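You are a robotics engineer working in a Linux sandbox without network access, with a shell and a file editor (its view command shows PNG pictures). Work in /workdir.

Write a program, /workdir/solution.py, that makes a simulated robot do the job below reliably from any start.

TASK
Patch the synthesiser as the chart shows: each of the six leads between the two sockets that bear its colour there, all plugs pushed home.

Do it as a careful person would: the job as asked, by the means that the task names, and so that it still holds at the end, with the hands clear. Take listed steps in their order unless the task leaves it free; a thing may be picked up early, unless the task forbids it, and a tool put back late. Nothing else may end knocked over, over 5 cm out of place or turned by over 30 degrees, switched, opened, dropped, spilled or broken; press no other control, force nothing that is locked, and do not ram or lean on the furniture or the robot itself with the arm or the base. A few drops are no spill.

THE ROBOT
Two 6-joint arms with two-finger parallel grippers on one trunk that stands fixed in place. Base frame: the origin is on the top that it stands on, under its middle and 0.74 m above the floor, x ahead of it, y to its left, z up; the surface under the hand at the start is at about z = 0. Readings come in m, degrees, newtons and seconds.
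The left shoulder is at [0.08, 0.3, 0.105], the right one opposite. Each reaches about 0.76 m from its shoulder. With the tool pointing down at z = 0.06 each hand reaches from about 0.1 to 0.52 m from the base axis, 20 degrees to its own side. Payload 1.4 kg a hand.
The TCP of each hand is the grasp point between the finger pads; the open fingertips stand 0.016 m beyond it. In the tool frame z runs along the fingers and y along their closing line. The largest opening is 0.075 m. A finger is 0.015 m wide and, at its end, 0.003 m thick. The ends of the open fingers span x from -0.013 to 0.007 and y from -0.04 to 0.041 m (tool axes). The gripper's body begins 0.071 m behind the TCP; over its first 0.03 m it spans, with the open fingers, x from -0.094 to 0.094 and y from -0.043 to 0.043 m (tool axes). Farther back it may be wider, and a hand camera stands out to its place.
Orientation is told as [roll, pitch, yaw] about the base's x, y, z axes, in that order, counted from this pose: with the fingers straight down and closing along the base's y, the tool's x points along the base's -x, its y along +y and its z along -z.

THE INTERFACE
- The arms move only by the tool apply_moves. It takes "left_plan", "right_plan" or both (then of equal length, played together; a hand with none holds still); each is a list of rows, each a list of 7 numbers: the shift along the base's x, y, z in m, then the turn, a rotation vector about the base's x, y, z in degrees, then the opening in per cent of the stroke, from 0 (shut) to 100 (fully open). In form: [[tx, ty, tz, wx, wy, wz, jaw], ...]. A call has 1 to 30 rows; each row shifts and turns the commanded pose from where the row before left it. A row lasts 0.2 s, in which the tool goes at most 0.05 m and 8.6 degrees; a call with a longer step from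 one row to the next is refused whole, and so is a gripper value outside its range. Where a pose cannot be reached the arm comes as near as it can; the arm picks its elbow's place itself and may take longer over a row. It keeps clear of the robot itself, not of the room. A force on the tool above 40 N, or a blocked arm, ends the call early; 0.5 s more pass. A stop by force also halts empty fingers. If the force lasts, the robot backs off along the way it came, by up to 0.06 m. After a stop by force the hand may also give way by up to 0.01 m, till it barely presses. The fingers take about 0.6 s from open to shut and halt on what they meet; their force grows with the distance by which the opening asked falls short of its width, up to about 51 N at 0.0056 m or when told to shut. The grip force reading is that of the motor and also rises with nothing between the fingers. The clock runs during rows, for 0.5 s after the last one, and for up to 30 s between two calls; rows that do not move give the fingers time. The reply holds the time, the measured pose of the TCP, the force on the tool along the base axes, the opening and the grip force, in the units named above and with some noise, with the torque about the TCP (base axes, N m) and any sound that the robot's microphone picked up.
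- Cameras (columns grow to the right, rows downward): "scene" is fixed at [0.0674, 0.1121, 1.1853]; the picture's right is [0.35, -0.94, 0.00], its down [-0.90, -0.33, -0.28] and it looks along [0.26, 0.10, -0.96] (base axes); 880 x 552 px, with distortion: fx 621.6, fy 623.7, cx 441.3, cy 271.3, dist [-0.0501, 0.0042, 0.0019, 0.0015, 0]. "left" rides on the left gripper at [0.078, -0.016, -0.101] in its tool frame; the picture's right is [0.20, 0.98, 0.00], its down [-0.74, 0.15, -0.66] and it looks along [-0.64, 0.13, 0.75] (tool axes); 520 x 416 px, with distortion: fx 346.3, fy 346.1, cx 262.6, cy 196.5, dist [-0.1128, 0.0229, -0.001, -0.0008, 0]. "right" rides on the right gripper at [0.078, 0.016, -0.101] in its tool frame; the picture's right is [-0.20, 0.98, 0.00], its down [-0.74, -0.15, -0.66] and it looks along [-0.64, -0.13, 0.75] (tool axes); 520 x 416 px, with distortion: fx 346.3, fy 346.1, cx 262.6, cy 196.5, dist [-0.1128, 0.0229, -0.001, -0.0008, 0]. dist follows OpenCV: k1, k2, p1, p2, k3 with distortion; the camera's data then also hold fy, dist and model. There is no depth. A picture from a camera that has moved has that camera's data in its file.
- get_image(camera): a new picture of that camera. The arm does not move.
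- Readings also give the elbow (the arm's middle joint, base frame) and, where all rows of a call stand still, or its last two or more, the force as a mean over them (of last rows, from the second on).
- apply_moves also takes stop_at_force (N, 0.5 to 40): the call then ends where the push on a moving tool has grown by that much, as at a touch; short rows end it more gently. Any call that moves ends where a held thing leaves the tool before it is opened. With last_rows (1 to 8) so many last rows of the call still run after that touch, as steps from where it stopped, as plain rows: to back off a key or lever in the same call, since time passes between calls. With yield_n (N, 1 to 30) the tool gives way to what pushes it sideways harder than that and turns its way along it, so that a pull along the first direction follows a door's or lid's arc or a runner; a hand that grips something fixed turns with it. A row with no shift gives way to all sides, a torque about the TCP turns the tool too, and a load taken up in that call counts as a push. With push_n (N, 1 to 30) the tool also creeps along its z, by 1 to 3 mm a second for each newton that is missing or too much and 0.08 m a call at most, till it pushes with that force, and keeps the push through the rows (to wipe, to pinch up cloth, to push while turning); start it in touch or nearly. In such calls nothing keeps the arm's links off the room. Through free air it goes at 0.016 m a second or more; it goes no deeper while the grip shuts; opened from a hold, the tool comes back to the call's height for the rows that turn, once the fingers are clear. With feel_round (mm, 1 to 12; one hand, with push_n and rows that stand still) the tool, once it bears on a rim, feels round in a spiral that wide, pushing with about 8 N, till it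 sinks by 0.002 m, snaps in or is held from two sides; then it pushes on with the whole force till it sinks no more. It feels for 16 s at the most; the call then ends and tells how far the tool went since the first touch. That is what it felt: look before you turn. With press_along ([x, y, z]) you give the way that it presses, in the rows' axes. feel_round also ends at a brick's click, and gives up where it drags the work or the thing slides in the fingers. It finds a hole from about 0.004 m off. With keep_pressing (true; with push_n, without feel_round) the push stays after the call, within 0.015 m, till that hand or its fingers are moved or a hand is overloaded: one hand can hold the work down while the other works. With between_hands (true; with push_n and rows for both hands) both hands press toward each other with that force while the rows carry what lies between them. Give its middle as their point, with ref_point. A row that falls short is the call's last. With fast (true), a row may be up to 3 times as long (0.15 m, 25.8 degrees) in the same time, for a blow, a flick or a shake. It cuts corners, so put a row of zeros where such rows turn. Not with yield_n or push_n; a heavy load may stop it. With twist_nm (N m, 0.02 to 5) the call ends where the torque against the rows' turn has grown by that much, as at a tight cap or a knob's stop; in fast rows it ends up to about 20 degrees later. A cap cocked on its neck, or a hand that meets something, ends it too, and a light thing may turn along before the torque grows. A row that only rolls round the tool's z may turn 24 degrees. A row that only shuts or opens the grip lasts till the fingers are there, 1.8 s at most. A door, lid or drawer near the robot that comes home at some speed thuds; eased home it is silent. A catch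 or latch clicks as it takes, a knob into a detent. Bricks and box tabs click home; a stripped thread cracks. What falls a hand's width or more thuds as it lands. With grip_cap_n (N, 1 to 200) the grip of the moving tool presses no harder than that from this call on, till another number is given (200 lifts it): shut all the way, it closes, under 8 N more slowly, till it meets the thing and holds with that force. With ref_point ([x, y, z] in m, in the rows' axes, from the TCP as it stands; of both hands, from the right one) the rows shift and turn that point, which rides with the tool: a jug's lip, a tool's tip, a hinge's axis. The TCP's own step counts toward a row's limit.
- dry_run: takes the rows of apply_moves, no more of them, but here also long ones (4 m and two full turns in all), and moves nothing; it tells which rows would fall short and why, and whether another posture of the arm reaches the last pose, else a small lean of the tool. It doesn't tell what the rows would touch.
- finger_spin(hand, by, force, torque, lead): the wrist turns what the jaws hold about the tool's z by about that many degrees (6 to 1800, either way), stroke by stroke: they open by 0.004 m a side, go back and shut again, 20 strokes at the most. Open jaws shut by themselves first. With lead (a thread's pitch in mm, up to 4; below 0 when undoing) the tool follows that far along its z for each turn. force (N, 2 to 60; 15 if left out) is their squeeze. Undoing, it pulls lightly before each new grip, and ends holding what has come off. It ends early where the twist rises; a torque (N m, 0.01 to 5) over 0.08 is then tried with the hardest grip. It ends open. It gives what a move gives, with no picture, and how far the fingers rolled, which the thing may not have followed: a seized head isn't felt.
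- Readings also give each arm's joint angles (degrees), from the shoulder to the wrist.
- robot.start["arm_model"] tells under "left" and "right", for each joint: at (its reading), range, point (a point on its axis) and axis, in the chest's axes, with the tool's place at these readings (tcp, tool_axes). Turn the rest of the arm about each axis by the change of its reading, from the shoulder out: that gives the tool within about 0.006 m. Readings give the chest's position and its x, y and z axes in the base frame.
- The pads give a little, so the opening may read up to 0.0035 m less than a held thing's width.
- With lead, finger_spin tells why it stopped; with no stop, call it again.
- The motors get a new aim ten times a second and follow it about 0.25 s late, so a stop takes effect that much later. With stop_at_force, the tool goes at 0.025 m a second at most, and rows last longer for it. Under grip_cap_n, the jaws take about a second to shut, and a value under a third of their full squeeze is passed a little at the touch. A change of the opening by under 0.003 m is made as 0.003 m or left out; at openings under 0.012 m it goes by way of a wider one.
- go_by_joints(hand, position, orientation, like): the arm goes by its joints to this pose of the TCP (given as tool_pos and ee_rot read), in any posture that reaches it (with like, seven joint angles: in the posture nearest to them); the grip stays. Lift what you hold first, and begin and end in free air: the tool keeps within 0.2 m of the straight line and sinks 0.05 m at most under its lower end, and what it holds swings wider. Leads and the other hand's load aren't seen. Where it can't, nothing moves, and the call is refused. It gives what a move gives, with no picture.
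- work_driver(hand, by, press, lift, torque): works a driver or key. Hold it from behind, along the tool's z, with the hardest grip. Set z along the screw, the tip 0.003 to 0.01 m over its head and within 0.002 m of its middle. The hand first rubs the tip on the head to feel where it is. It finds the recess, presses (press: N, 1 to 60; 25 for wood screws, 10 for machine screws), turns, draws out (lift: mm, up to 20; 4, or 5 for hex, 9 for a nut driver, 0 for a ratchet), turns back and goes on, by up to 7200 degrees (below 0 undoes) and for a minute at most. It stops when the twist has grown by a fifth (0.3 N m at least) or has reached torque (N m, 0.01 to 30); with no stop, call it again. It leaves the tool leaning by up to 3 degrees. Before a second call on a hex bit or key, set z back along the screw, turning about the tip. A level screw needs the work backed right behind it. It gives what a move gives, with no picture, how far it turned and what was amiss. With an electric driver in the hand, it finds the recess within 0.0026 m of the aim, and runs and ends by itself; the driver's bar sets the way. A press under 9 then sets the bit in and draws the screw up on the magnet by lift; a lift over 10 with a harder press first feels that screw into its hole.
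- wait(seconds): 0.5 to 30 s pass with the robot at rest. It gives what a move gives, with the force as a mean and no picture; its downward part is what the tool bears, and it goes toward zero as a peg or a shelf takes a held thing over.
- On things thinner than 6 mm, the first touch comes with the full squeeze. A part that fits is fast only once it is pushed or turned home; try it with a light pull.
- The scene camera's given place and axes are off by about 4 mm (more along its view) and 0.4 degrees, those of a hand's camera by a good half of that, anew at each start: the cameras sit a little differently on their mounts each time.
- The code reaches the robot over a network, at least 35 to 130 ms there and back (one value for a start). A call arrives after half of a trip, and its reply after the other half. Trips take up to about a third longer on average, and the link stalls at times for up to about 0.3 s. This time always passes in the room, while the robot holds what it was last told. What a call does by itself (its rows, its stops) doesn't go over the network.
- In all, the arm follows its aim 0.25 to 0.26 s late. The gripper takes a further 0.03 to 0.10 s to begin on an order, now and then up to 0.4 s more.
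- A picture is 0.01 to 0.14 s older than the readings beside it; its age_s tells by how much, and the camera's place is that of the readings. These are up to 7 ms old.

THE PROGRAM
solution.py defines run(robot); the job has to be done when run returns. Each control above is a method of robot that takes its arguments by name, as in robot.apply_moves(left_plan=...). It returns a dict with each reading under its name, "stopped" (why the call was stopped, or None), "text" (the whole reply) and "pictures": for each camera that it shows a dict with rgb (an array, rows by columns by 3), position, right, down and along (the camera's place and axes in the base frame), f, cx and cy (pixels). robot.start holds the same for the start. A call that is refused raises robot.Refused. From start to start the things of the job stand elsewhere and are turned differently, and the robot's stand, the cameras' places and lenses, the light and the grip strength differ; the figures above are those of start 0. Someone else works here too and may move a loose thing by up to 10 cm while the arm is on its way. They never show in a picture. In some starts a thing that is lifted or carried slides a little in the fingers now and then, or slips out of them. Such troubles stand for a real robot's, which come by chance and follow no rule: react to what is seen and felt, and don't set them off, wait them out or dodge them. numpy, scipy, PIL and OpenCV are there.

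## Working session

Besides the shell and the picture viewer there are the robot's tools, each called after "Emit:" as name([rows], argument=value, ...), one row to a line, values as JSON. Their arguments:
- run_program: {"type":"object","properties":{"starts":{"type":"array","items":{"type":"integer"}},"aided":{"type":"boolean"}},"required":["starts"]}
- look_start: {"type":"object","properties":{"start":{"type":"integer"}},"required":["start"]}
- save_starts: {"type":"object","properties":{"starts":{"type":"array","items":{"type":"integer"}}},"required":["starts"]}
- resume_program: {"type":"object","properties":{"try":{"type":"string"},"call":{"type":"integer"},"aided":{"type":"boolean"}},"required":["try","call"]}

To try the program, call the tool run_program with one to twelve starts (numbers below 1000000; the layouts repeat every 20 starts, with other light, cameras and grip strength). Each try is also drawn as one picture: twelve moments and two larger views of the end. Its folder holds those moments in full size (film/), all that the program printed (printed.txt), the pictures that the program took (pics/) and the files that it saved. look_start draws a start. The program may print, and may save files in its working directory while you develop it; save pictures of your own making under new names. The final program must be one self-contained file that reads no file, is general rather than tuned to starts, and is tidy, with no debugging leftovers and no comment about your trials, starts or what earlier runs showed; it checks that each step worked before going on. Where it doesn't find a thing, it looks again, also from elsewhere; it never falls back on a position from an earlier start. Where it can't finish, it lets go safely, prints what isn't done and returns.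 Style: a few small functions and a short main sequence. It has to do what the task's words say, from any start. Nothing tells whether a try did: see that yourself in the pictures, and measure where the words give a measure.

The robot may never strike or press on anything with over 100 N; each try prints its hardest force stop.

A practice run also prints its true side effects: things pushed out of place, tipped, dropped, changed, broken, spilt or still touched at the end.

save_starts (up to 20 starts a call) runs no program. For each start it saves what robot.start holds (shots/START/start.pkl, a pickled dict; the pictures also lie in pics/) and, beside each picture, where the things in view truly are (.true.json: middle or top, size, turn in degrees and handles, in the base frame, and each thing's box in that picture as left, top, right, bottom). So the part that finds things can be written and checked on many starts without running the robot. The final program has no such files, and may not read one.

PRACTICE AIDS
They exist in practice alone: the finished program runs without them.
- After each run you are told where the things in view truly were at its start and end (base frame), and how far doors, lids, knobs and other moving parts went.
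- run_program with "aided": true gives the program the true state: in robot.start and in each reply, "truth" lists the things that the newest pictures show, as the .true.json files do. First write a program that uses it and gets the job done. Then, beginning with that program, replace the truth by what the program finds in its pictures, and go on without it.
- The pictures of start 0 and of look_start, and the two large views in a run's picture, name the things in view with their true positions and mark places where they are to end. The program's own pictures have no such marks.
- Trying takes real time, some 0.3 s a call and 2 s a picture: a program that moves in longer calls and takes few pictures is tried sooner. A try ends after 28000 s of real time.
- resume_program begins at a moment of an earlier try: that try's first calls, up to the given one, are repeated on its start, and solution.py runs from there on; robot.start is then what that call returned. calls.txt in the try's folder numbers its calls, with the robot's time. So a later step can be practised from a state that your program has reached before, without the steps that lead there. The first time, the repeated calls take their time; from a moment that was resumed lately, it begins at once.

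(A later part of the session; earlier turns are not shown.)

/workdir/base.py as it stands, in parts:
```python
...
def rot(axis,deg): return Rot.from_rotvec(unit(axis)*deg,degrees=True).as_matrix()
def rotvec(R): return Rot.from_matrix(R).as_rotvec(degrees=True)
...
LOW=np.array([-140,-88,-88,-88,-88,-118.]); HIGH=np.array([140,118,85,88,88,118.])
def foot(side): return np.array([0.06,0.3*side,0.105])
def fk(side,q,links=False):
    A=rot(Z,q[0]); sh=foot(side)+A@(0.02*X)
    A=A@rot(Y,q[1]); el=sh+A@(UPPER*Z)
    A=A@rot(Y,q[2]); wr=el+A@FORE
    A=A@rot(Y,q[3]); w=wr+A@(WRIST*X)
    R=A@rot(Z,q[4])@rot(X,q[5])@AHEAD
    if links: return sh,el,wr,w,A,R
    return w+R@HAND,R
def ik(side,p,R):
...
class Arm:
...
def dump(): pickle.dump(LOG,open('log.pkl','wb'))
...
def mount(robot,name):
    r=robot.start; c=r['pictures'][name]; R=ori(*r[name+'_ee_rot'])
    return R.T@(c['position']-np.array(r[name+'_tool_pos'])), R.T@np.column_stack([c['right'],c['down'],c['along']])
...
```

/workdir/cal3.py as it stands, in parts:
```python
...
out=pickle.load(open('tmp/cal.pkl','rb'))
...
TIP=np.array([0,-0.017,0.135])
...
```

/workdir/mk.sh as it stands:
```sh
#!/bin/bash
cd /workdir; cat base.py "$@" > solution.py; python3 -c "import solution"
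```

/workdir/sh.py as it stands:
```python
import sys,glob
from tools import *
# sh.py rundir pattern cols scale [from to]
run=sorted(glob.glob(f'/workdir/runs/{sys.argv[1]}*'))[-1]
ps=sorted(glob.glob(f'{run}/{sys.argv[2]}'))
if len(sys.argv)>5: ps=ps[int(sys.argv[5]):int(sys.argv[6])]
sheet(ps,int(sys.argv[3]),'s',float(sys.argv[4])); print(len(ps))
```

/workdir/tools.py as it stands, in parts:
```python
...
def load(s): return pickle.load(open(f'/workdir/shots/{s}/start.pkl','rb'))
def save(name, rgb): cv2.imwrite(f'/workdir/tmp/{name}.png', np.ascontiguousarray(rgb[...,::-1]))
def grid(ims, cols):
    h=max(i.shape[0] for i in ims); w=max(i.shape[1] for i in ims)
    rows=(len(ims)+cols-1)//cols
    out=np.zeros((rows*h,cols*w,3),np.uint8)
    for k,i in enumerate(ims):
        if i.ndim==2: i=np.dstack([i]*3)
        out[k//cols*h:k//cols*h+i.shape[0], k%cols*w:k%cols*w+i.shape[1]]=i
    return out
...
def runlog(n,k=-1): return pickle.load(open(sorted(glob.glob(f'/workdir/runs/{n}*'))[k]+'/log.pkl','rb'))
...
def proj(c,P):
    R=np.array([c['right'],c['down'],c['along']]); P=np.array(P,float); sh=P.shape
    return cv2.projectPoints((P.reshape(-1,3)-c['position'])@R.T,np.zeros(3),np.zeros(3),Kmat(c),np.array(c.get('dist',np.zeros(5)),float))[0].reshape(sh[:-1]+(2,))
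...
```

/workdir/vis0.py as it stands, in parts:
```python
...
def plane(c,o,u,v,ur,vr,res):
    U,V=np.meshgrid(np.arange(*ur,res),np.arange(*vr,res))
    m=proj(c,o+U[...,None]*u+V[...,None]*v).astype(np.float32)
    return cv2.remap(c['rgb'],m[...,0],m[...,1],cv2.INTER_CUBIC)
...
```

View /workdir/tmp/s.png

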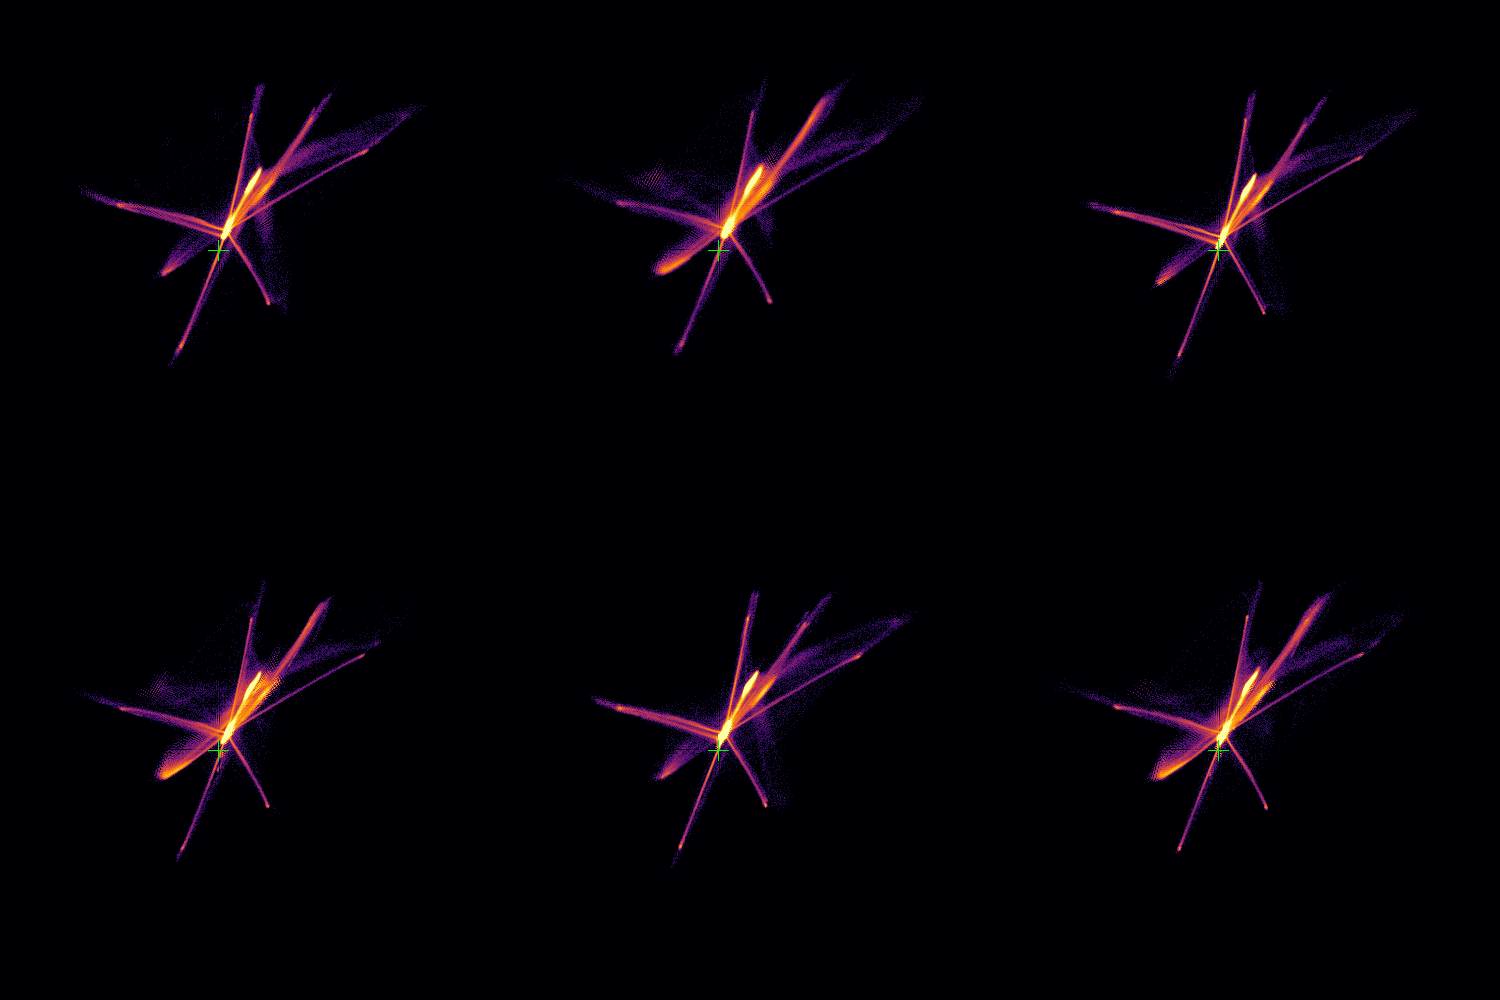

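```bash
cd /workdir && ls runs/003_start19/pics | grep png | tr '\n' ' '; python3 sh.py 003 'pics/*left.png' 4 0.8
```

```text
000_left.png 000_right.png 000_scene.png 003_left.png 005_left.png 008_left.png 010_left.png 012_left.png 019_right.png 021_right.png 023_right.png 024_scene.png 027_left.png 029_left.png 032_left.png 034_left.png 036_left.png 038_left.png 040_left.png 042_left.png 045_left.png 047_left.png 049_left.png 051_left.png 053_left.png 055_left.png 058_left.png 060_left.png 062_left.png 064_left.png 066_left.png 068_left.png 071_left.png 073_left.png 075_left.png 077_left.png 079_left.png 081_left.png 084_left.png 086_left.png 088_left.png 090_left.png 092_left.png 094_left.png 097_left.png 099_left.png 101_left.png 103_left.png 105_left.png 43
```

View /workdir/tmp/s.png

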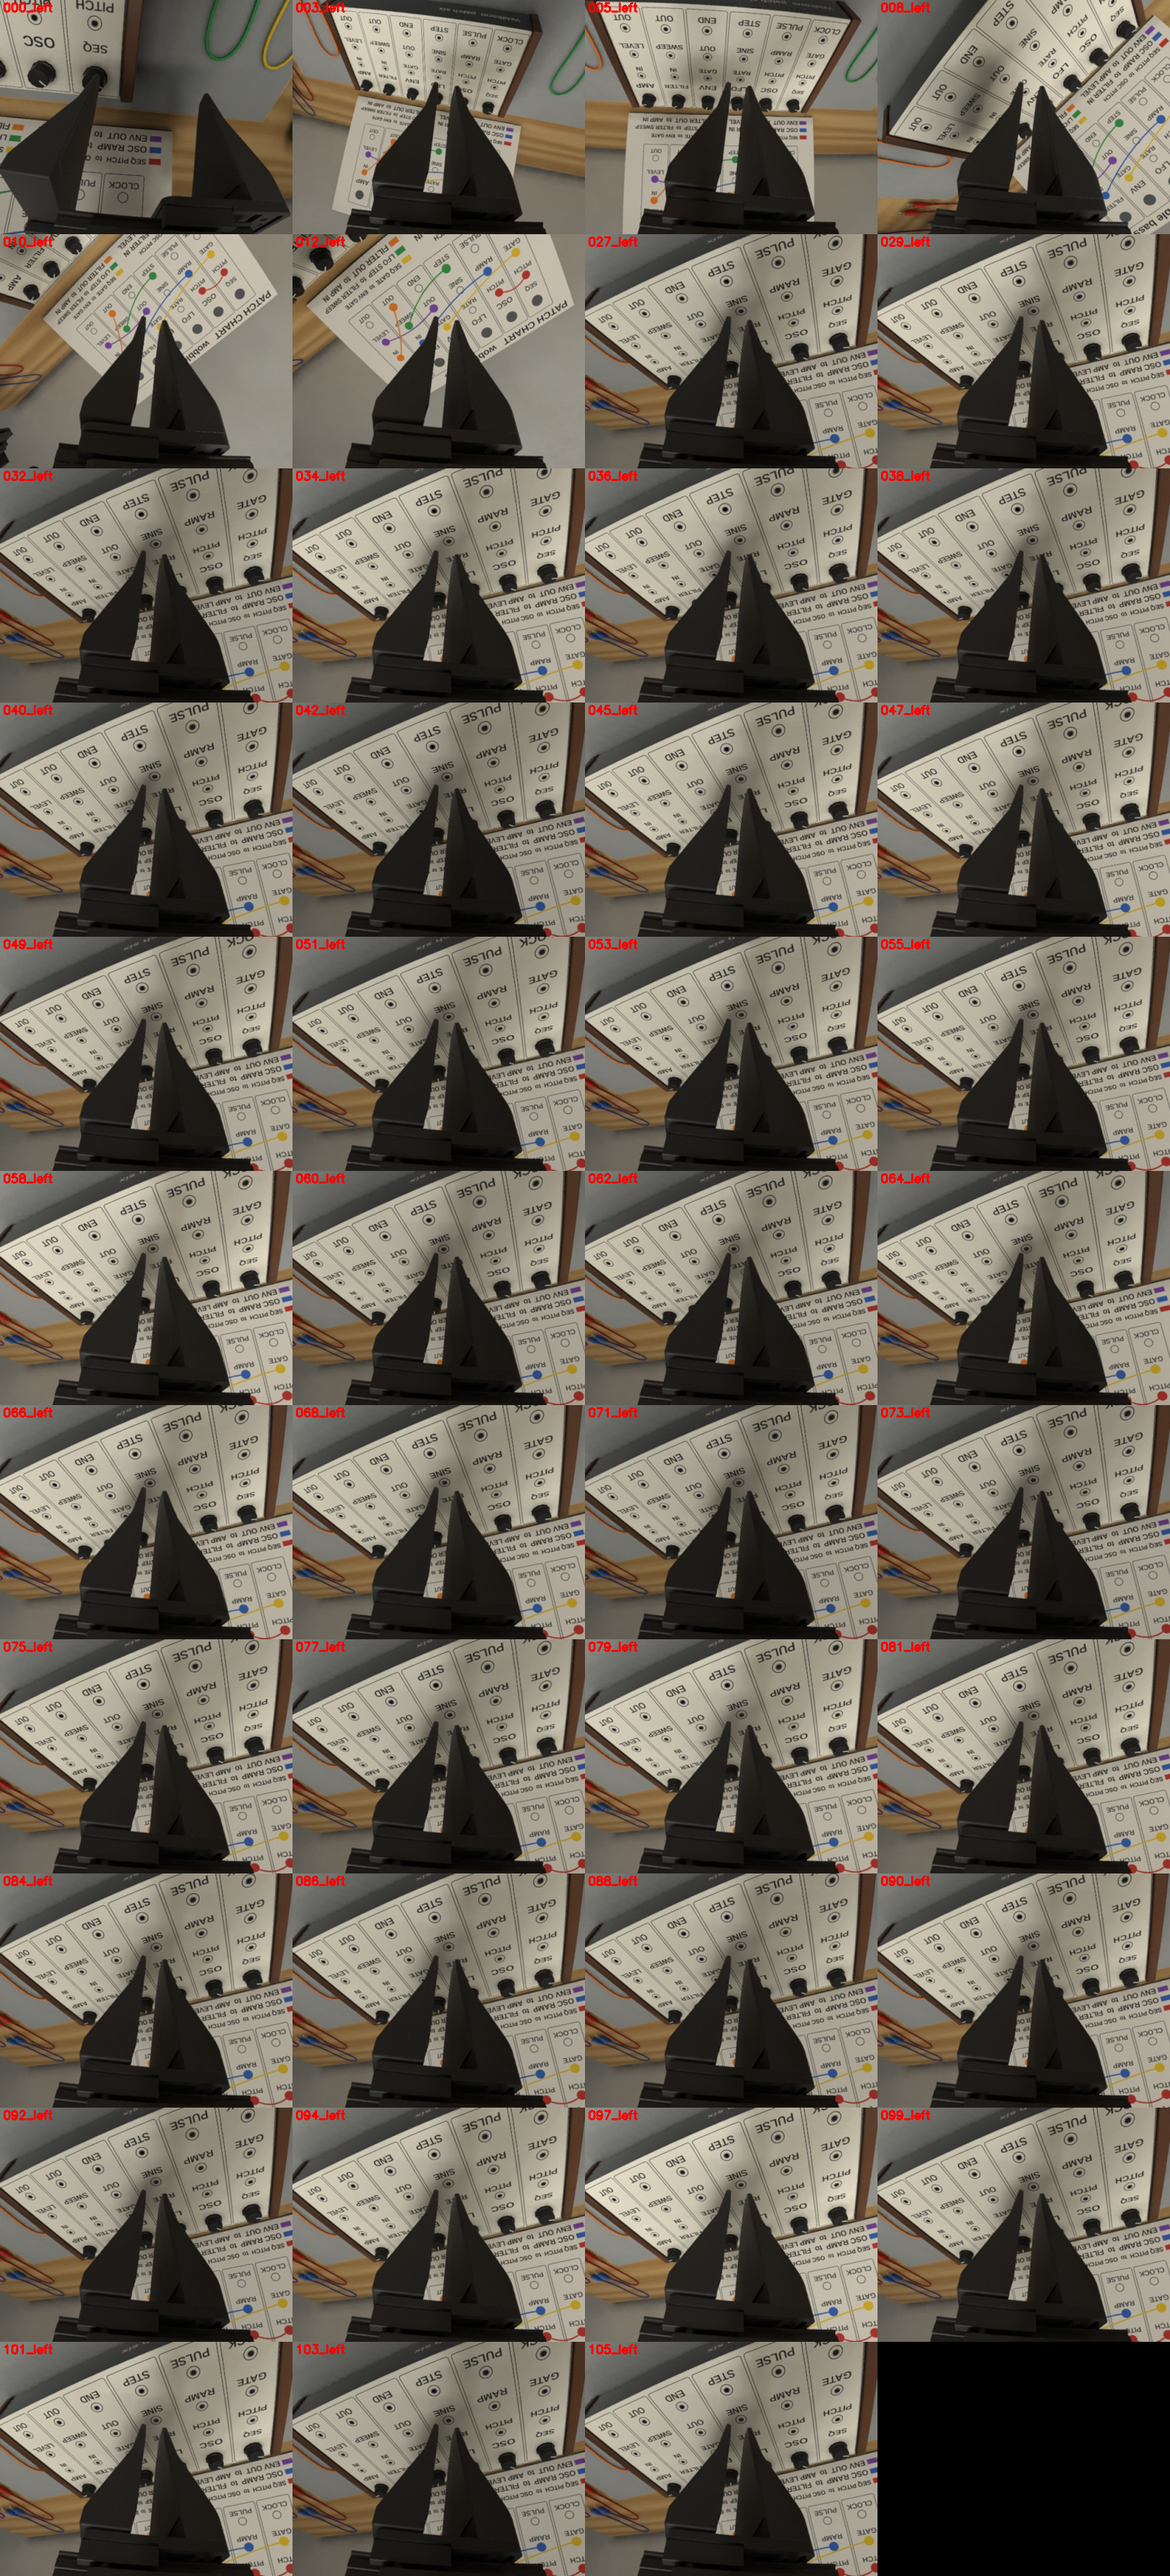

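```bash
cd /workdir && grep -h -i -B1 -A1 "body" runs/*/printed.txt | cut -c1-330 | head -12; cat > e9.py <<'EOF'
def run(robot):
    L=Arm(robot,'left'); rng=np.random.default_rng(0); out=[]
    while len(out)<260:
        q=rng.uniform(LOW+4,HIGH-4); q[0]=rng.uniform(-70,70)
        p,R=fk(1,q); r=np.hypot(*(p-foot(1))[:2])
        if not(0.01<p[2]<0.3 and 0.1<r<0.33 and p[0]>0.12 and R[2,2]<-0.3 and abs(q[4])<60): continue
        q0=ik(1,L.cp,L.cR); rows=[]; a=(L.cp,L.cR)
        for k in range(1,5):
            b=fk(1,q0+(q-q0)*k/4); rows.append([*(b[0]-a[0]),*rotvec(b[1]@a[1].T),100]); a=b
        try: t=robot.dry_run(left_plan=rows)['text']
        except robot.Refused as e: t='REF '+str(e)
        out.append((q,t))
    pickle.dump(out,open('log.pkl','wb'))
EOF
./mk.sh e9.py
```

```text
  truth [([0.263, 0.415, 0.016], 66.0, 90), ([0.336, 0.218, 0.068], 94.0, 84)]
  ! None ["left hand out of reach, approached as far as the arm can: row 3 (row 3: the arm would meet the robot's body; short by 0.019 m and 0.0 degrees)"]
  truth [([0.264, 0.415, 0.015], 63.0, 90), ([0.336, 0.219, 0.068], 94.0, 84)]
  ! None ["left hand out of reach, approached as far as the arm can: row 1 (row 1: the arm would meet the robot's body; short by 0.014 m and 5.0 degrees)"]
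  truth [([0.264, 0.415, 0.015], 63.0, 90), ([0.336, 0.219, 0.068], 94.0, 84)]
```

Emit:
run_program(starts=[18], aided=true)

```text
start 18: the program ran to its end; ended at 31 s after 260 calls; force stops 0; side effects: none; picture: runs/013_start18/film.png
truly, at the start (base frame, m): red lead middle [0.491, -0.19, 0.003]; red plug middle [0.383, -0.188, 0.006], turned 98.0 degrees; red plug middle [0.388, -0.223, 0.006], turned 98.0 degrees; yellow lead middle [0.339, 0.502, 0.012]; yellow plug middle [0.232, 0.517, 0.015], turned 91.0 degrees; yellow plug middle [0.232, 0.482, 0.015], turned 91.0 degrees; blue lead middle [0.581, -0.237, 0.003]; blue plug middle [0.474, -0.258, 0.006], turned 111.0 degrees; blue plug middle [0.487, -0.291, 0.006], turned 111.0 degrees; green lead middle [0.34, 0.432, 0.012]; green plug middle [0.233, 0.447, 0.015], turned 91.0 degrees; green plug middle [0.233, 0.412, 0.015], turned 91.0 degrees; purple lead middle [0.603, -0.427, 0.003]; purple plug middle [0.515, -0.363, 0.006], turned 63.0 degrees; purple plug middle [0.5, -0.394, 0.006], turned 63.0 degrees; orange lead middle [0.349, -0.028, 0.012]
truly, at the end (base frame, m): red lead middle [0.491, -0.19, 0.003]; red plug middle [0.383, -0.188, 0.006], turned 98.0 degrees; red plug middle [0.388, -0.223, 0.006], turned 98.0 degrees; yellow lead middle [0.339, 0.502, 0.012]; yellow plug middle [0.232, 0.517, 0.015], turned 91.0 degrees; yellow plug middle [0.232, 0.482, 0.015], turned 91.0 degrees; blue lead middle [0.581, -0.237, 0.003]; blue plug middle [0.474, -0.258, 0.006], turned 111.0 degrees; blue plug middle [0.487, -0.291, 0.006], turned 111.0 degrees; green lead middle [0.34, 0.432, 0.012]; green plug middle [0.233, 0.447, 0.015], turned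 91.0 degrees; green plug middle [0.233, 0.412, 0.015], turned 91.0 degrees; purple lead middle [0.603, -0.427, 0.003]; purple plug middle [0.515, -0.363, 0.006], turned 63.0 degrees; purple plug middle [0.5, -0.394, 0.006], turned 63.0 degrees; orange lead middle [0.349, -0.028, 0.012]
```

```bash
cd /workdir && cat > t1.py <<'EOF'
exec(open('base.py').read())
from tools import *
import re,collections
D=runlog('013')
print(collections.Counter(re.sub(r'[-\d.]+','#',t)[:170] for q,t in D).most_common(6))
rows=[]
for q,t in D:
    p,R=fk(1,q); cam=p+R@[0.078,-0.016,-0.101]; sh,el,wr,w,A,_=fk(1,q,True)
    def sd(P,a,b):
        k=np.clip((P-a)@(b-a)/((b-a)@(b-a)),0,1); return np.linalg.norm(P-a-k*(b-a))
    P=[cam,p+R@[-0.09,0,-0.07],p+R@[0.09,0,-0.07],w,p]
    rows.append((min(min(sd(x,sh,el),sd(x,foot(1)*[1,1,0],sh)) for x in P[:2]),'body' in t,'short' in t,q,t))
rows.sort(key=lambda r:r[0])
for r in rows:
    if r[1] or r[0]<0.085: print(round(r[0],3),r[1],r[2],r[3].round())
EOF
python3 t1.py | cut -c1-900 | head -70
```

```text
[('every row is in reach', 232), ("left hand would fall short: row # (row #: the arm would meet the robot's body; short by # m and # degrees; no clear posture reaches the last pose from here; it does with ", 18), ("left hand would fall short: row # (row #: the arm would meet the robot's body; short by # m and # degrees; no clear posture reaches the last pose from here)", 5), ("left hand would fall short: row # (row #: the arm can't take that pose from this posture; short by # m and # degrees; another posture of the arm reaches the last pose)", 2), ("left hand would fall short: row #, # (row #: the arm would meet the robot's body; short by # m and # degrees; no clear posture reaches the last pose from here; it does wi", 2), ("left hand would fall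 short: row #, # (row #: the arm would meet the robot's body; short by # m and # degrees; no clear posture reaches the last pose from here)", 1)]
0.012 True True [ 43. -70.  55.  82. -57.  47.]
0.033 True True [ -5. -34.  52.  66.  58. -33.]
0.046 True True [-31.   4.  60.  72.  60. -85.]
0.048 True True [-31. -43.  78.  80.  50. 102.]
0.048 True True [ -2. -81.  64.  79. -24. -81.]
0.057 True True [ 63. -37.  55.  48. -32.  35.]
0.058 True True [-39.  14.  66.  61.  44.  15.]
0.058 True True [ 33. -72.  69.  46.  20. -26.]
0.06 True True [-37. -72.  77.  39.  10.  29.]
0.061 False False [-43.  -9.  42.  71.   5.  16.]
0.062 False False [-18. -66.  46.  81.  42. -54.]
0.063 True True [-24. -49.  75.  50.  60.   2.]
0.064 False False [-44. -84.  54.  82.  52. -81.]
0.065 True True [ 62. -51.  63.  83. -52. 110.]
0.066 False False [ 16. -17.  42.  68.  46.  -8.]
0.066 True True [-48.  13.  57.  74.  41.  20.]
0.069 True True [-18. -48.  61.  73.  24.  89.]
0.071 True True [-14. -31.  58.  35. -39.  11.]
0.072 True True [  9. -83.  73.  72. -58. -94.]
0.074 False False [ 34.   5.  35.  79. -34.  36.]
0.074 False False [ 20. -41.  50.  46.  37.  -5.]
0.075 False False [ -1.  -4.  51.  57. -35.  -3.]
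0.076 True True [-56. -68.  73.  23. -22.   1.]
0.076 True True [ -8. -31.  61.  61. -36. -13.]
0.078 False False [-12. -20.  68.  27. -45.  -8.]
0.079 False False [-43. -79.  65.  45.   4. -29.]
0.079 True True [ 43. -71.  63.  60. -16.  59.]
0.08 False False [ 49. -45.  68.  23. -49.  18.]
0.082 False False [ 63.   5.  28.  83. -18.  20.]
0.083 False False [ 52. -34.  40.  61.  -1.  14.]
0.095 True True [ 29. -59.  65.  62.  11. -52.]
0.1 True True [ 12. -78.  80.  43.  -3. -40.]
0.102 True True [ 13. -54.  51.  75. -31. -88.]
0.106 True True [  4. -79.  70.  63.  16. -73.]
0.112 True True [ 36. -77.  76.  56.   2. -56.]
0.114 True True [  65.  -56.   70.   49.   16. -107.]
0.114 True True [ 69. -65.  70.  53.  -2. -82.]
0.128 True True [ 52. -52.  80.  41. -42. -55.]
```

```bash
cd /workdir; cat > cal4.py <<'EOF'
exec(open('cal3.py').read().split("if __name__")[0])
for use,pp in (([1,1,1,0,0,0,0],[2,2,2]),([1,1,1,1,0,0,0],[2,2,2])):
  print('USE',use)
  pr=np.r_[[3*use[0]]*6,[0.3*use[1]]*3,[2*use[2]]*3,[1*use[3]]*6,[1*use[4]]*6,[0.5*use[5]]*3,[2*use[6]]*3]+1e-6
  for s,D in out.items():
    if s==8: continue
    for d in D:
        tip=d['pc']+d['Rc']@TIP; tw=lambda o,a:np.r_[np.cross(a,tip-o)*1000*np.pi/180,a*3]
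        d['P2']=-np.column_stack([tw(d['O'],X),tw(d['O'],Y),np.r_[Z,0,0,0]])
    A=np.array([np.hstack([d['J']*(d['cam']=='left'),d['J']*(d['cam']!='left'),d['P'],d['P2']]) for d in D]); y=np.array([d['y'] for d in D]); w=np.ones(len(D))
    for it in range(6):
        x=np.linalg.lstsq(np.vstack([(A*w[:,None,None]).reshape(-1,66),np.diag(np.r_[.5/pr,.5/pr,0,0,0,.5/np.array(pp)])]),np.r_[(y*w[:,None]).ravel(),np.zeros(66)],rcond=None)[0]
        o=y-A@x; w=1/(1+(np.linalg.norm(o,axis=1)/8)**2)
    isl=np.array([d['cam']=='left' for d in D]); ok=w>0.3
    for nm,m,xx in (('L',isl,x[:30]),('R',~isl,x[30:60])):
        print(s,nm,(m&~ok).sum(),'rms',np.sqrt((o[m&ok]**2).mean(0)).round(1),'dq',xx[:6].round(1),'cR',xx[6:9].round(1),'cp',xx[9:12].round(1),*(['g',xx[12:18].round(2)] if use[3] else []))
    print('  panel',x[60:].round(1))
EOF
python3 cal4.py; python3 -c "
from tools import *
np.set_printoptions(precision=4,suppress=True,linewidth=200)
S=list(range(20))+list(range(100,120))
A=np.array([[*load(s)['chest position'],*np.ravel(load(s)['chest axes'])[[1,2,5]],*load(s)['arm_model']['left']['point'][0],*load(s)['arm_model']['right']['point'][0]] for s in S]); print(A.min(0),A.max(0))
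c=load(3)['pictures']['left']; print({k:v for k,v in c.items() if k!='rgb'})
"
```

```text
USE [1, 1, 1, 0, 0, 0, 0]
14 L 0 rms [0.4 0.5 0.3 0.4 0.5 0.4] dq [-1.4  0.2 -0.1  0.3  0.8  1.4] cR [0.  0.  0.1] cp [-0.3 -1.1 -1.2]
14 R 0 rms [0.6 0.7 0.5 0.3 0.4 0.4] dq [-1.9  0.4 -0.2  3.8  0.7  5.4] cR [-0.   0.1  0.1] cp [-0.9 -1.7  0.7]
  panel [ 1.6 -2.8 -0.6 -0.1  0.7  1.3]
19 L 0 rms [0.6 0.7 0.4 0.5 0.6 0.4] dq [-0.4  0.6  0.6  1.1  0.7  2.6] cR [0.1 0.  0.2] cp [-0.3 -3.   2. ]
19 R 0 rms [1.  0.7 0.6 0.4 0.6 0.4] dq [-0.1  1.3 -0.4  2.5 -0.  -1.1] cR [ 0.1 -0.1 -0. ] cp [1.8 0.8 1.6]
  panel [-1.9  1.7  0.7 -0.2  0.9 -3.3]
USE [1, 1, 1, 1, 0, 0, 0]
14 L 0 rms [0.4 0.5 0.2 0.3 0.3 0.4] dq [-1.6  0.1  0.3 -0.1  0.8  1.4] cR [0.  0.  0.1] cp [-0.3 -1.2 -1.3] g [-0.    0.02 -0.01  0.26 -0.25  0.38]
14 R 0 rms [0.7 0.6 0.3 0.2 0.3 0.4] dq [-1.9 -0.2  0.2  3.6  0.7  5.4] cR [-0.1  0.1  0.1] cp [-0.9 -1.8  1.3] g [-0.    0.04  0.01  0.15  0.41  0.38]
  panel [ 1.5 -3.7 -0.7 -0.1  0.6  0.5]
19 L 0 rms [0.5 0.6 0.3 0.4 0.3 0.4] dq [-0.4  0.4  0.6  0.9  0.7  2.6] cR [0.1 0.1 0.2] cp [-0.3 -2.9  2.8] g [-0.    0.04  0.05  0.55  0.74  0.24]
19 R 0 rms [0.9 0.6 0.5 0.2 0.4 0.4] dq [-0.1  1.  -1.   2.2  0.3 -1. ] cR [ 0.1 -0.  -0. ] cp [1.9 0.5 3. ] g [-0.    0.02  0.15  0.33  0.98  0.12]
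  panel [-2.8  1.9  0.7 -0.2  1.2 -5.8]
[-0.0001 -0.0002  0.1048  0.      0.      0.      0.06    0.3    -0.0409  0.06   -0.3    -0.0409] [ 0.0003  0.0002  0.1053  0.      0.      0.      0.06    0.3    -0.0409  0.06   -0.3    -0.0409]
{'position': array([0.219 , 0.411 , 0.2132]), 'right': array([-0.2059,  0.9786, -0.0023]), 'down': array([0.7413, 0.1575, 0.6524]), 'along': array([ 0.6388,  0.1326, -0.7578]), 'f': 346.3, 'cx': 262.6, 'cy': 196.5, 'fy': 346.1, 'dist': array([-0.1128,  0.0229, -0.001 , -0.0008,  0.    ]), 'model': 'radial', 'age_s': 0.036}
```

```bash
cd /workdir && cat > t2.py <<'EOF'
exec(open('base.py').read()); exec(open('vis0.py').read())
from tools import *
import pickle
cal=pickle.load(open('tmp/cal.pkl','rb'))
ims=[]
for k,s in enumerate([14,19]):
    L=runlog('010',k); V=[]
    for d in cal[s]:
        if d['cam']!='left': continue
        e=[e for e in L if np.allclose(e['pic']['position'],d['pc'])][0]
        c=dict(e['pic']); c['position']=d['p']+[0,0,0.061]; c['right'],c['down'],c['along']=d['R'].T; V.append(c)
    def rect(c,x0,lean,yaw=0,res=0.002):
        up=rot(Z,yaw)@rot(Y,lean)@Z
        return plane(c,np.array([x0,0,0]),-rot(Z,yaw)@Y,-up,(-0.22,0.22),(-0.32,0),res).astype(np.float32)
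    def cost(x):
        A=np.array([rect(c,x[0]/100,x[1],x[2]).mean(2) for c in V]); ok=np.array([cv2.erode((cv2.GaussianBlur(a,(0,0),3)>70).astype(np.uint8),np.ones((7,7))) for a in A])
        H=np.array([cv2.GaussianBlur(a,(0,0),1.5)-cv2.GaussianBlur(a,(0,0),5) for a in A])*ok
        return -((H.sum(0)**2).sum()-(H**2).sum())/(H**2).sum()
    b=min((cost([x,l,0]),x,l) for x in np.arange(13,20,1.) for l in range(5,40,6))
    from scipy.optimize import minimize
    r=minimize(cost,[b[1],b[2],0.5],method='Nelder-Mead',options=dict(maxfev=60,initial_simplex=np.array([b[1],b[2],0])+np.r_[np.zeros((1,3)),np.diag([0.5,3,2])])); print(s,r.x,r.fun)
    A=np.array([rect(c,r.x[0]/100,r.x[1],r.x[2],0.0007) for c in V]); ims.append(np.percentile(A,88,axis=0).astype(np.uint8))
save('s',grid(ims,2))
EOF
time python3 t2.py
```

```text
14 [18.8824 29.6818  1.2747] -6.374308109283447
19 [19.4273 30.0494  0.9468] -6.439764022827148
real	1m58.620s
user	1m37.233s
sys	0m26.028s
```

View /workdir/tmp/s.png

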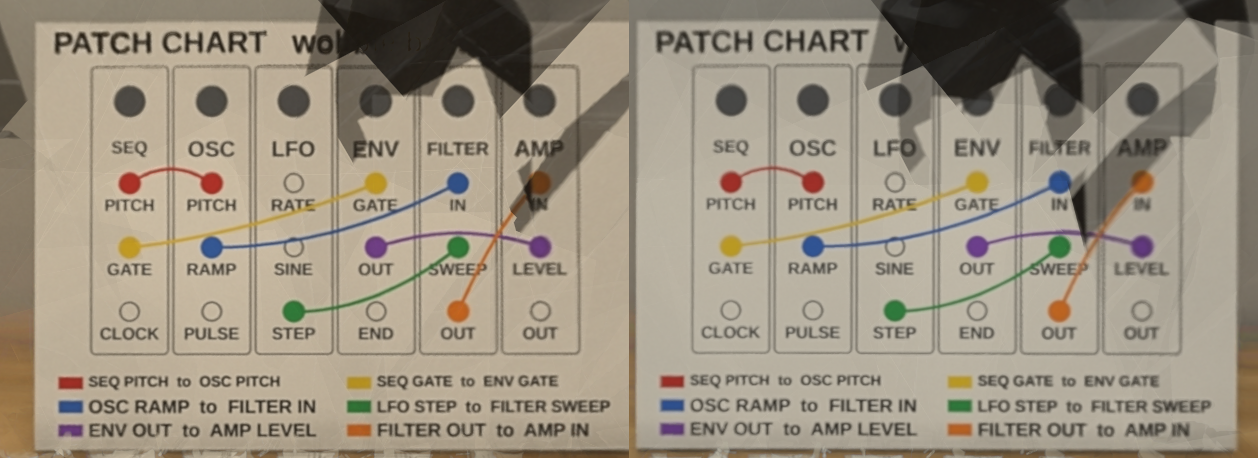

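```bash
cd /workdir
cat > p1_arm.py <<'EOF'
"""Patch the synthesiser as its chart shows.

The hand cameras find the socket grid, which also serves to calibrate both arms, and read the
chart. The left hand takes each plug, stands it upright in its fingers against a wall of the
synthesiser and pushes it home. The right hand fetches plugs that lie out of the left one's reach.
Lengths are in metres and angles in degrees; a pose is a position and a rotation matrix.
"""
import itertools

import cv2
import numpy as np
from scipy.optimize import least_squares

X, Y, Z = np.eye(3)

# The arm. Its joints: base, shoulder, elbow, wrist pitch, wrist swing, wrist roll.
UPPER_ARM, FOREARM, WRIST = 0.264, np.array([0.245, 0, 0.06]), 0.074
PADS = 0.012 * Z                                  # the point that holds a plug, seen from the TCP
HAND = np.array([0.044, 0, 0.1663]) + PADS
TOOL_AHEAD = np.array([[0, 0, 1.0], [0, 1, 0], [-1, 0, 0]])
TOOL_DOWN = np.diag([-1.0, 1, -1])
LOWEST = np.array([-130, -60, -70, -88, -88, -118.0])
HIGHEST = np.array([130, 110, 51, 88, 88, 118.0])
STROKE = 0.075
# Outlines in tool axes, from the pads: a finger as (x, thickness, z), then body and camera.
FINGER = np.array([[[-0.004, 0.003, 0.004], [0.007, 0.003, 0.004]],
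                   [[-0.026, 0.009, -0.026], [0.010, 0.009, -0.026]],
                   [[-0.045, 0.024, -0.060], [0.013, 0.024, -0.060]],
                   [[-0.045, 0.026, -0.085], [0.016, 0.026, -0.085]]])
BODY = np.array([[x, y, z] for x in (-0.094, -0.045, 0.02) for y in (-0.043, 0, 0.043)
                 for z in (-0.068, -0.12)]
                + [[x, y, z] for x, z in ((0.09, -0.105), (0.1, -0.14)) for y in (-0.04, 0, 0.04)])


class Trouble(Exception):
    """A step did not work out."""


def unit(v):
    return np.asarray(v, float) / np.linalg.norm(v)


def distance(a, b):
    return float(np.linalg.norm(np.subtract(a, b)))


def turn(vector):
    """The rotation matrix of a rotation vector."""
    return cv2.Rodrigues(np.radians(np.asarray(vector, float)))[0]


def turn_vector(R):
    return np.degrees(cv2.Rodrigues(R)[0].ravel())


def frame(z, x):
    """Axes with z as given and x as near to the given one as can be."""
    z = unit(z)
    x = unit(x - z * np.dot(x, z))
    return np.column_stack([x, np.cross(z, x), z])


def heading(degrees, dip=0.0):
    a, d = np.radians(degrees), np.radians(dip)
    return np.array([np.cos(a) * np.cos(d), np.sin(a) * np.cos(d), -np.sin(d)])


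def bearing(v):
    return np.degrees(np.arctan2(v[1], v[0]))


def forward(foot, q):
    """The pose of the pads at these joint angles."""
    base = turn(q[0] * Z)
    upper, fore, wrist = (base @ turn(a * Y) for a in np.cumsum(q[1:4]))
    R = wrist @ turn(q[4] * Z) @ turn(q[5] * X) @ TOOL_AHEAD
    links = 0.02 * base[:, 0] + UPPER_ARM * upper[:, 2] + fore @ FOREARM + WRIST * wrist[:, 0]
    return foot + links + R @ HAND, R


def inverse(foot, p, R):
    """The joint angles for a pose of the pads, or None beyond the arm's length."""
    w = p - R @ HAND - foot
    M = turn(-bearing(w) * Z) @ R @ TOOL_AHEAD.T
    pitch = np.arctan2(-M[2, 0], M[0, 0])
    pitch += 2 * np.pi * (pitch < -2)
    u, v = np.hypot(*w[:2]) - 0.02 - WRIST * np.cos(pitch), w[2] + WRIST * np.sin(pitch)
    d, a, b = np.hypot(u, v), UPPER_ARM, np.linalg.norm(FOREARM)
    if not 0.06 < d < a + b:
        return None
    shoulder = np.arctan2(u, v) - np.arccos((a * a + d * d - b * b) / (2 * a * d))
    elbow = np.arccos((d * d - a * a - b * b) / (2 * a * b)) - np.arctan2(FOREARM[0], FOREARM[2])
    return np.r_[bearing(w), np.degrees([shoulder, elbow, pitch - shoulder - elbow,
                                         np.arcsin(M[1, 0]), np.arctan2(-M[1, 2], M[1, 1])])]


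def finger_points(width):
    """Corner points of both fingers at this opening: finger, station, corner, xyz."""
    inner = FINGER * [1, 0, 1]
    one = np.concatenate([inner, FINGER], axis=1) + Y * width / 2
    return np.array([one, one * [1, -1, 1]])


class Arm:
    """One arm with its camera. Poses are true ones: the readings put right by `errors`."""

    def __init__(self, robot, name):
        self.robot, self.name = robot, name
        start = robot.start
        base_joint = start["arm_model"][name]["point"][0]
        self.foot = np.add(start["chest position"], np.multiply(base_joint, [1, 1, 0]))
        self.errors = np.zeros(12)       # of the joints' zeros, the camera's turn and its place
        self.white = np.ones(3)          # the colour of the panel in this camera
        self.opening = STROKE
        self.note(start)
        self.aim = p, R = self.read
        camera = start["pictures"][name]
        self.mount = R.T @ (camera["position"] - p), R.T @ camera_axes(camera)

    def note(self, reply):
        roll, pitch, yaw = reply[self.name + "_ee_rot"]
        R = turn(yaw * Z) @ turn(pitch * Y) @ turn(roll * X) @ TOOL_DOWN
        self.read = reply[self.name + "_tool_pos"] + R @ PADS, R
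        self.width = reply[self.name + "_grip_width"]

    def true_pose(self, read=None, errors=None):
        errors = self.errors if errors is None else errors
        return forward(self.foot, inverse(self.foot, *(read or self.read)) + errors[:6])

    def camera_pose(self, p, R, errors=None):
        errors = self.errors if errors is None else errors
        return p + R @ (self.mount[0] + errors[9:]), R @ turn(errors[6:9]) @ self.mount[1]

    def joints(self, p, R):
        q = inverse(self.foot, p, R)
        return None if q is None else q - self.errors[:6]

    def slack(self, p, R):
        """How far the nearest joint is from its limit at this pose."""
        q = self.joints(p, R)
        return -90.0 if q is None else min((q - LOWEST).min(), (HIGHEST - q).min())

    def outward(self, p):
        return unit((p - self.foot) * [1, 1, 0])

    def leaning(self, p, R):
        """The pose leant outward as little as it takes to be in reach."""
        for lean in range(0, 80, 2):
            leant = turn(lean * np.cross(self.outward(p), Z)) @ R
            if self.slack(p, leant) > 2:
                return p, leant
        raise Trouble(f"the {self.name} hand cannot reach {np.round(p, 3)}")

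    def follow(self, poses, step=0.04, **options):
        """Go through these poses, in rows of at most `step`; gives the replies' text."""
        rows = []
        for pose in poses:
            if self.slack(*pose) < 0:
                raise Trouble(f"the {self.name} hand cannot reach {np.round(pose[0], 3)}")
        for pose in poses:
            (p0, R0), (p1, R1) = self.aim, forward(self.foot, self.joints(*pose))
            shift, twist = p1 - R1 @ PADS - p0 + R0 @ PADS, turn_vector(R1 @ R0.T)
            count = 1 + int(max(np.linalg.norm(shift) / step, np.linalg.norm(twist) / 8))
            rows += [np.r_[shift, twist] / count] * count
            self.aim = p1, R1
        return "".join(self.send(rows[i:i + 30], **options) for i in range(0, len(rows), 30))

    def send(self, rows, **options):
        plan = [[*map(float, row), 100 * self.opening / STROKE] for row in rows]
        reply = self.robot.apply_moves(**{self.name + "_plan": plan}, **options)
        self.note(reply)
        if reply["stopped"] or "out of reach" in reply["text"]:
            self.aim = self.read
            raise Trouble(f"the {self.name} arm stopped short: {reply['stopped']}")
        return reply["text"]

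    def grip(self, opening, squeeze=200):
        self.opening = opening
        self.send([np.zeros(6)], grip_cap_n=squeeze)

    def shift(self, by, step=0.02):
        """Move the aim by this much, whatever the hand touches."""
        p, R = self.true_pose(self.aim)
        return self.follow([(p + by, R)], step)

    def go(self, p, R, step=0.02):
        """Go straight to a nearby pose, making up for the arm's sag."""
        self.aim = self.read
        self.follow([(p, R)], step)

    def way(self, p, R, height):
        """Poses that lead up to `height`, across and down to the given pose."""
        p0, R0 = self.true_pose()
        q0, q1 = inverse(self.foot, p0, R0), inverse(self.foot, *self.leaning(p, R))
        top0, top1 = (np.r_[a[:2], max(a[2], height)] for a in (p0, p))
        radii = [distance(a[:2], self.foot[:2]) for a in (p0, p)]
        bearings = [bearing(a - self.foot) for a in (p0, p)]
        poses = [(p0 + (top0 - p0) * k, R0) for k in (0.25, 0.5, 1) if height > p0[2]]
        count = 1 + int(max(distance(top0, top1) / 0.035, np.abs(q1 - q0).max() / 7))
        for k in np.linspace(0, 1, count + 1)[1:]:
            radius, angle, z = (np.interp(k, (0, 1), pair) for pair in (radii, bearings, (top0[2], top1[2])))
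            poses.append((np.r_[(self.foot + radius * heading(angle))[:2], z],
                          forward(self.foot, q0 + (q1 - q0) * k)[1]))
        poses += [(top1 + (p - top1) * k, R) for k in (0.5, 0.75, 1) if height > p[2]]
        return [self.leaning(*pose) for pose in poses]

    def travel(self, p, R, height=0.16):
        self.aim = self.read
        self.follow(self.way(p, R, height))

    def view_pose(self, eye, target, camera_side=None):
        """The pose that puts the camera near `eye` with `target` in sight beyond the fingers."""
        sight = unit([0, -0.22, 1])

        def misfit(q):
            place, axes = self.camera_pose(*forward(self.foot, q + self.errors[:6]))
            return np.r_[(place - eye) * 4, (axes @ sight - unit(target - place)) * 5,
                         (q[5] - (camera_side or 0)) * (0.02 if camera_side else 0.002)]

        guess = [bearing(eye - self.foot), 0, 0, 50, 0, camera_side or 0]
        q = least_squares(misfit, guess, bounds=(LOWEST + 7, HIGHEST - 7), max_nfev=30).x
        return forward(self.foot, q + self.errors[:6])

    def look(self):
        return View(self, self.robot.get_image(camera=self.name)["pictures"][self.name])


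def camera_axes(camera):
    left, _, right = np.linalg.svd(np.column_stack([camera["right"], camera["down"], camera["along"]]))
    return left @ right

EOF
cat > t3.py <<'EOF'
exec(open('p1_arm.py').read())
from tools import *
class Rb: pass
def mk(s):
    r=Rb(); r.start=load(s); return r
ims=[]
for s,run,k,i in ((18,'011',0,0),(19,'010',1,0),(19,'010',1,30),(5,None,0,0)):
    if run: e=runlog(run,k)[i]; pic=e['pic']; name=e['cam']; w=e['arms'][name]['w']
    else: pic=load(s)['pictures']['left']; name='left'; w=0.075
    a=Arm(mk(s),name); c=dict(pic); c['position']=a.mount[0]; c['right'],c['down'],c['along']=a.mount[1].T
    im=(255*(pic['rgb']/255)**0.6).astype(np.uint8)
    for f in finger_points(w):
        for j in range(3):
            h=cv2.convexHull(proj(c,f[j:j+2].reshape(-1,3)).astype(np.int32)); cv2.polylines(im,[h],True,(255,0,0))
    ims.append(im)
    q=np.array([10,20,-10,60,30,-70.]); print(inverse(a.foot,*forward(a.foot,q)))
save('s',grid(ims,2))
EOF
python3 t3.py
```

```text
[ 10.  20. -10.  60.  30. -70.]
[ 10.  20. -10.  60.  30. -70.]
[ 10.  20. -10.  60.  30. -70.]
[ 10.  20. -10.  60.  30. -70.]
```

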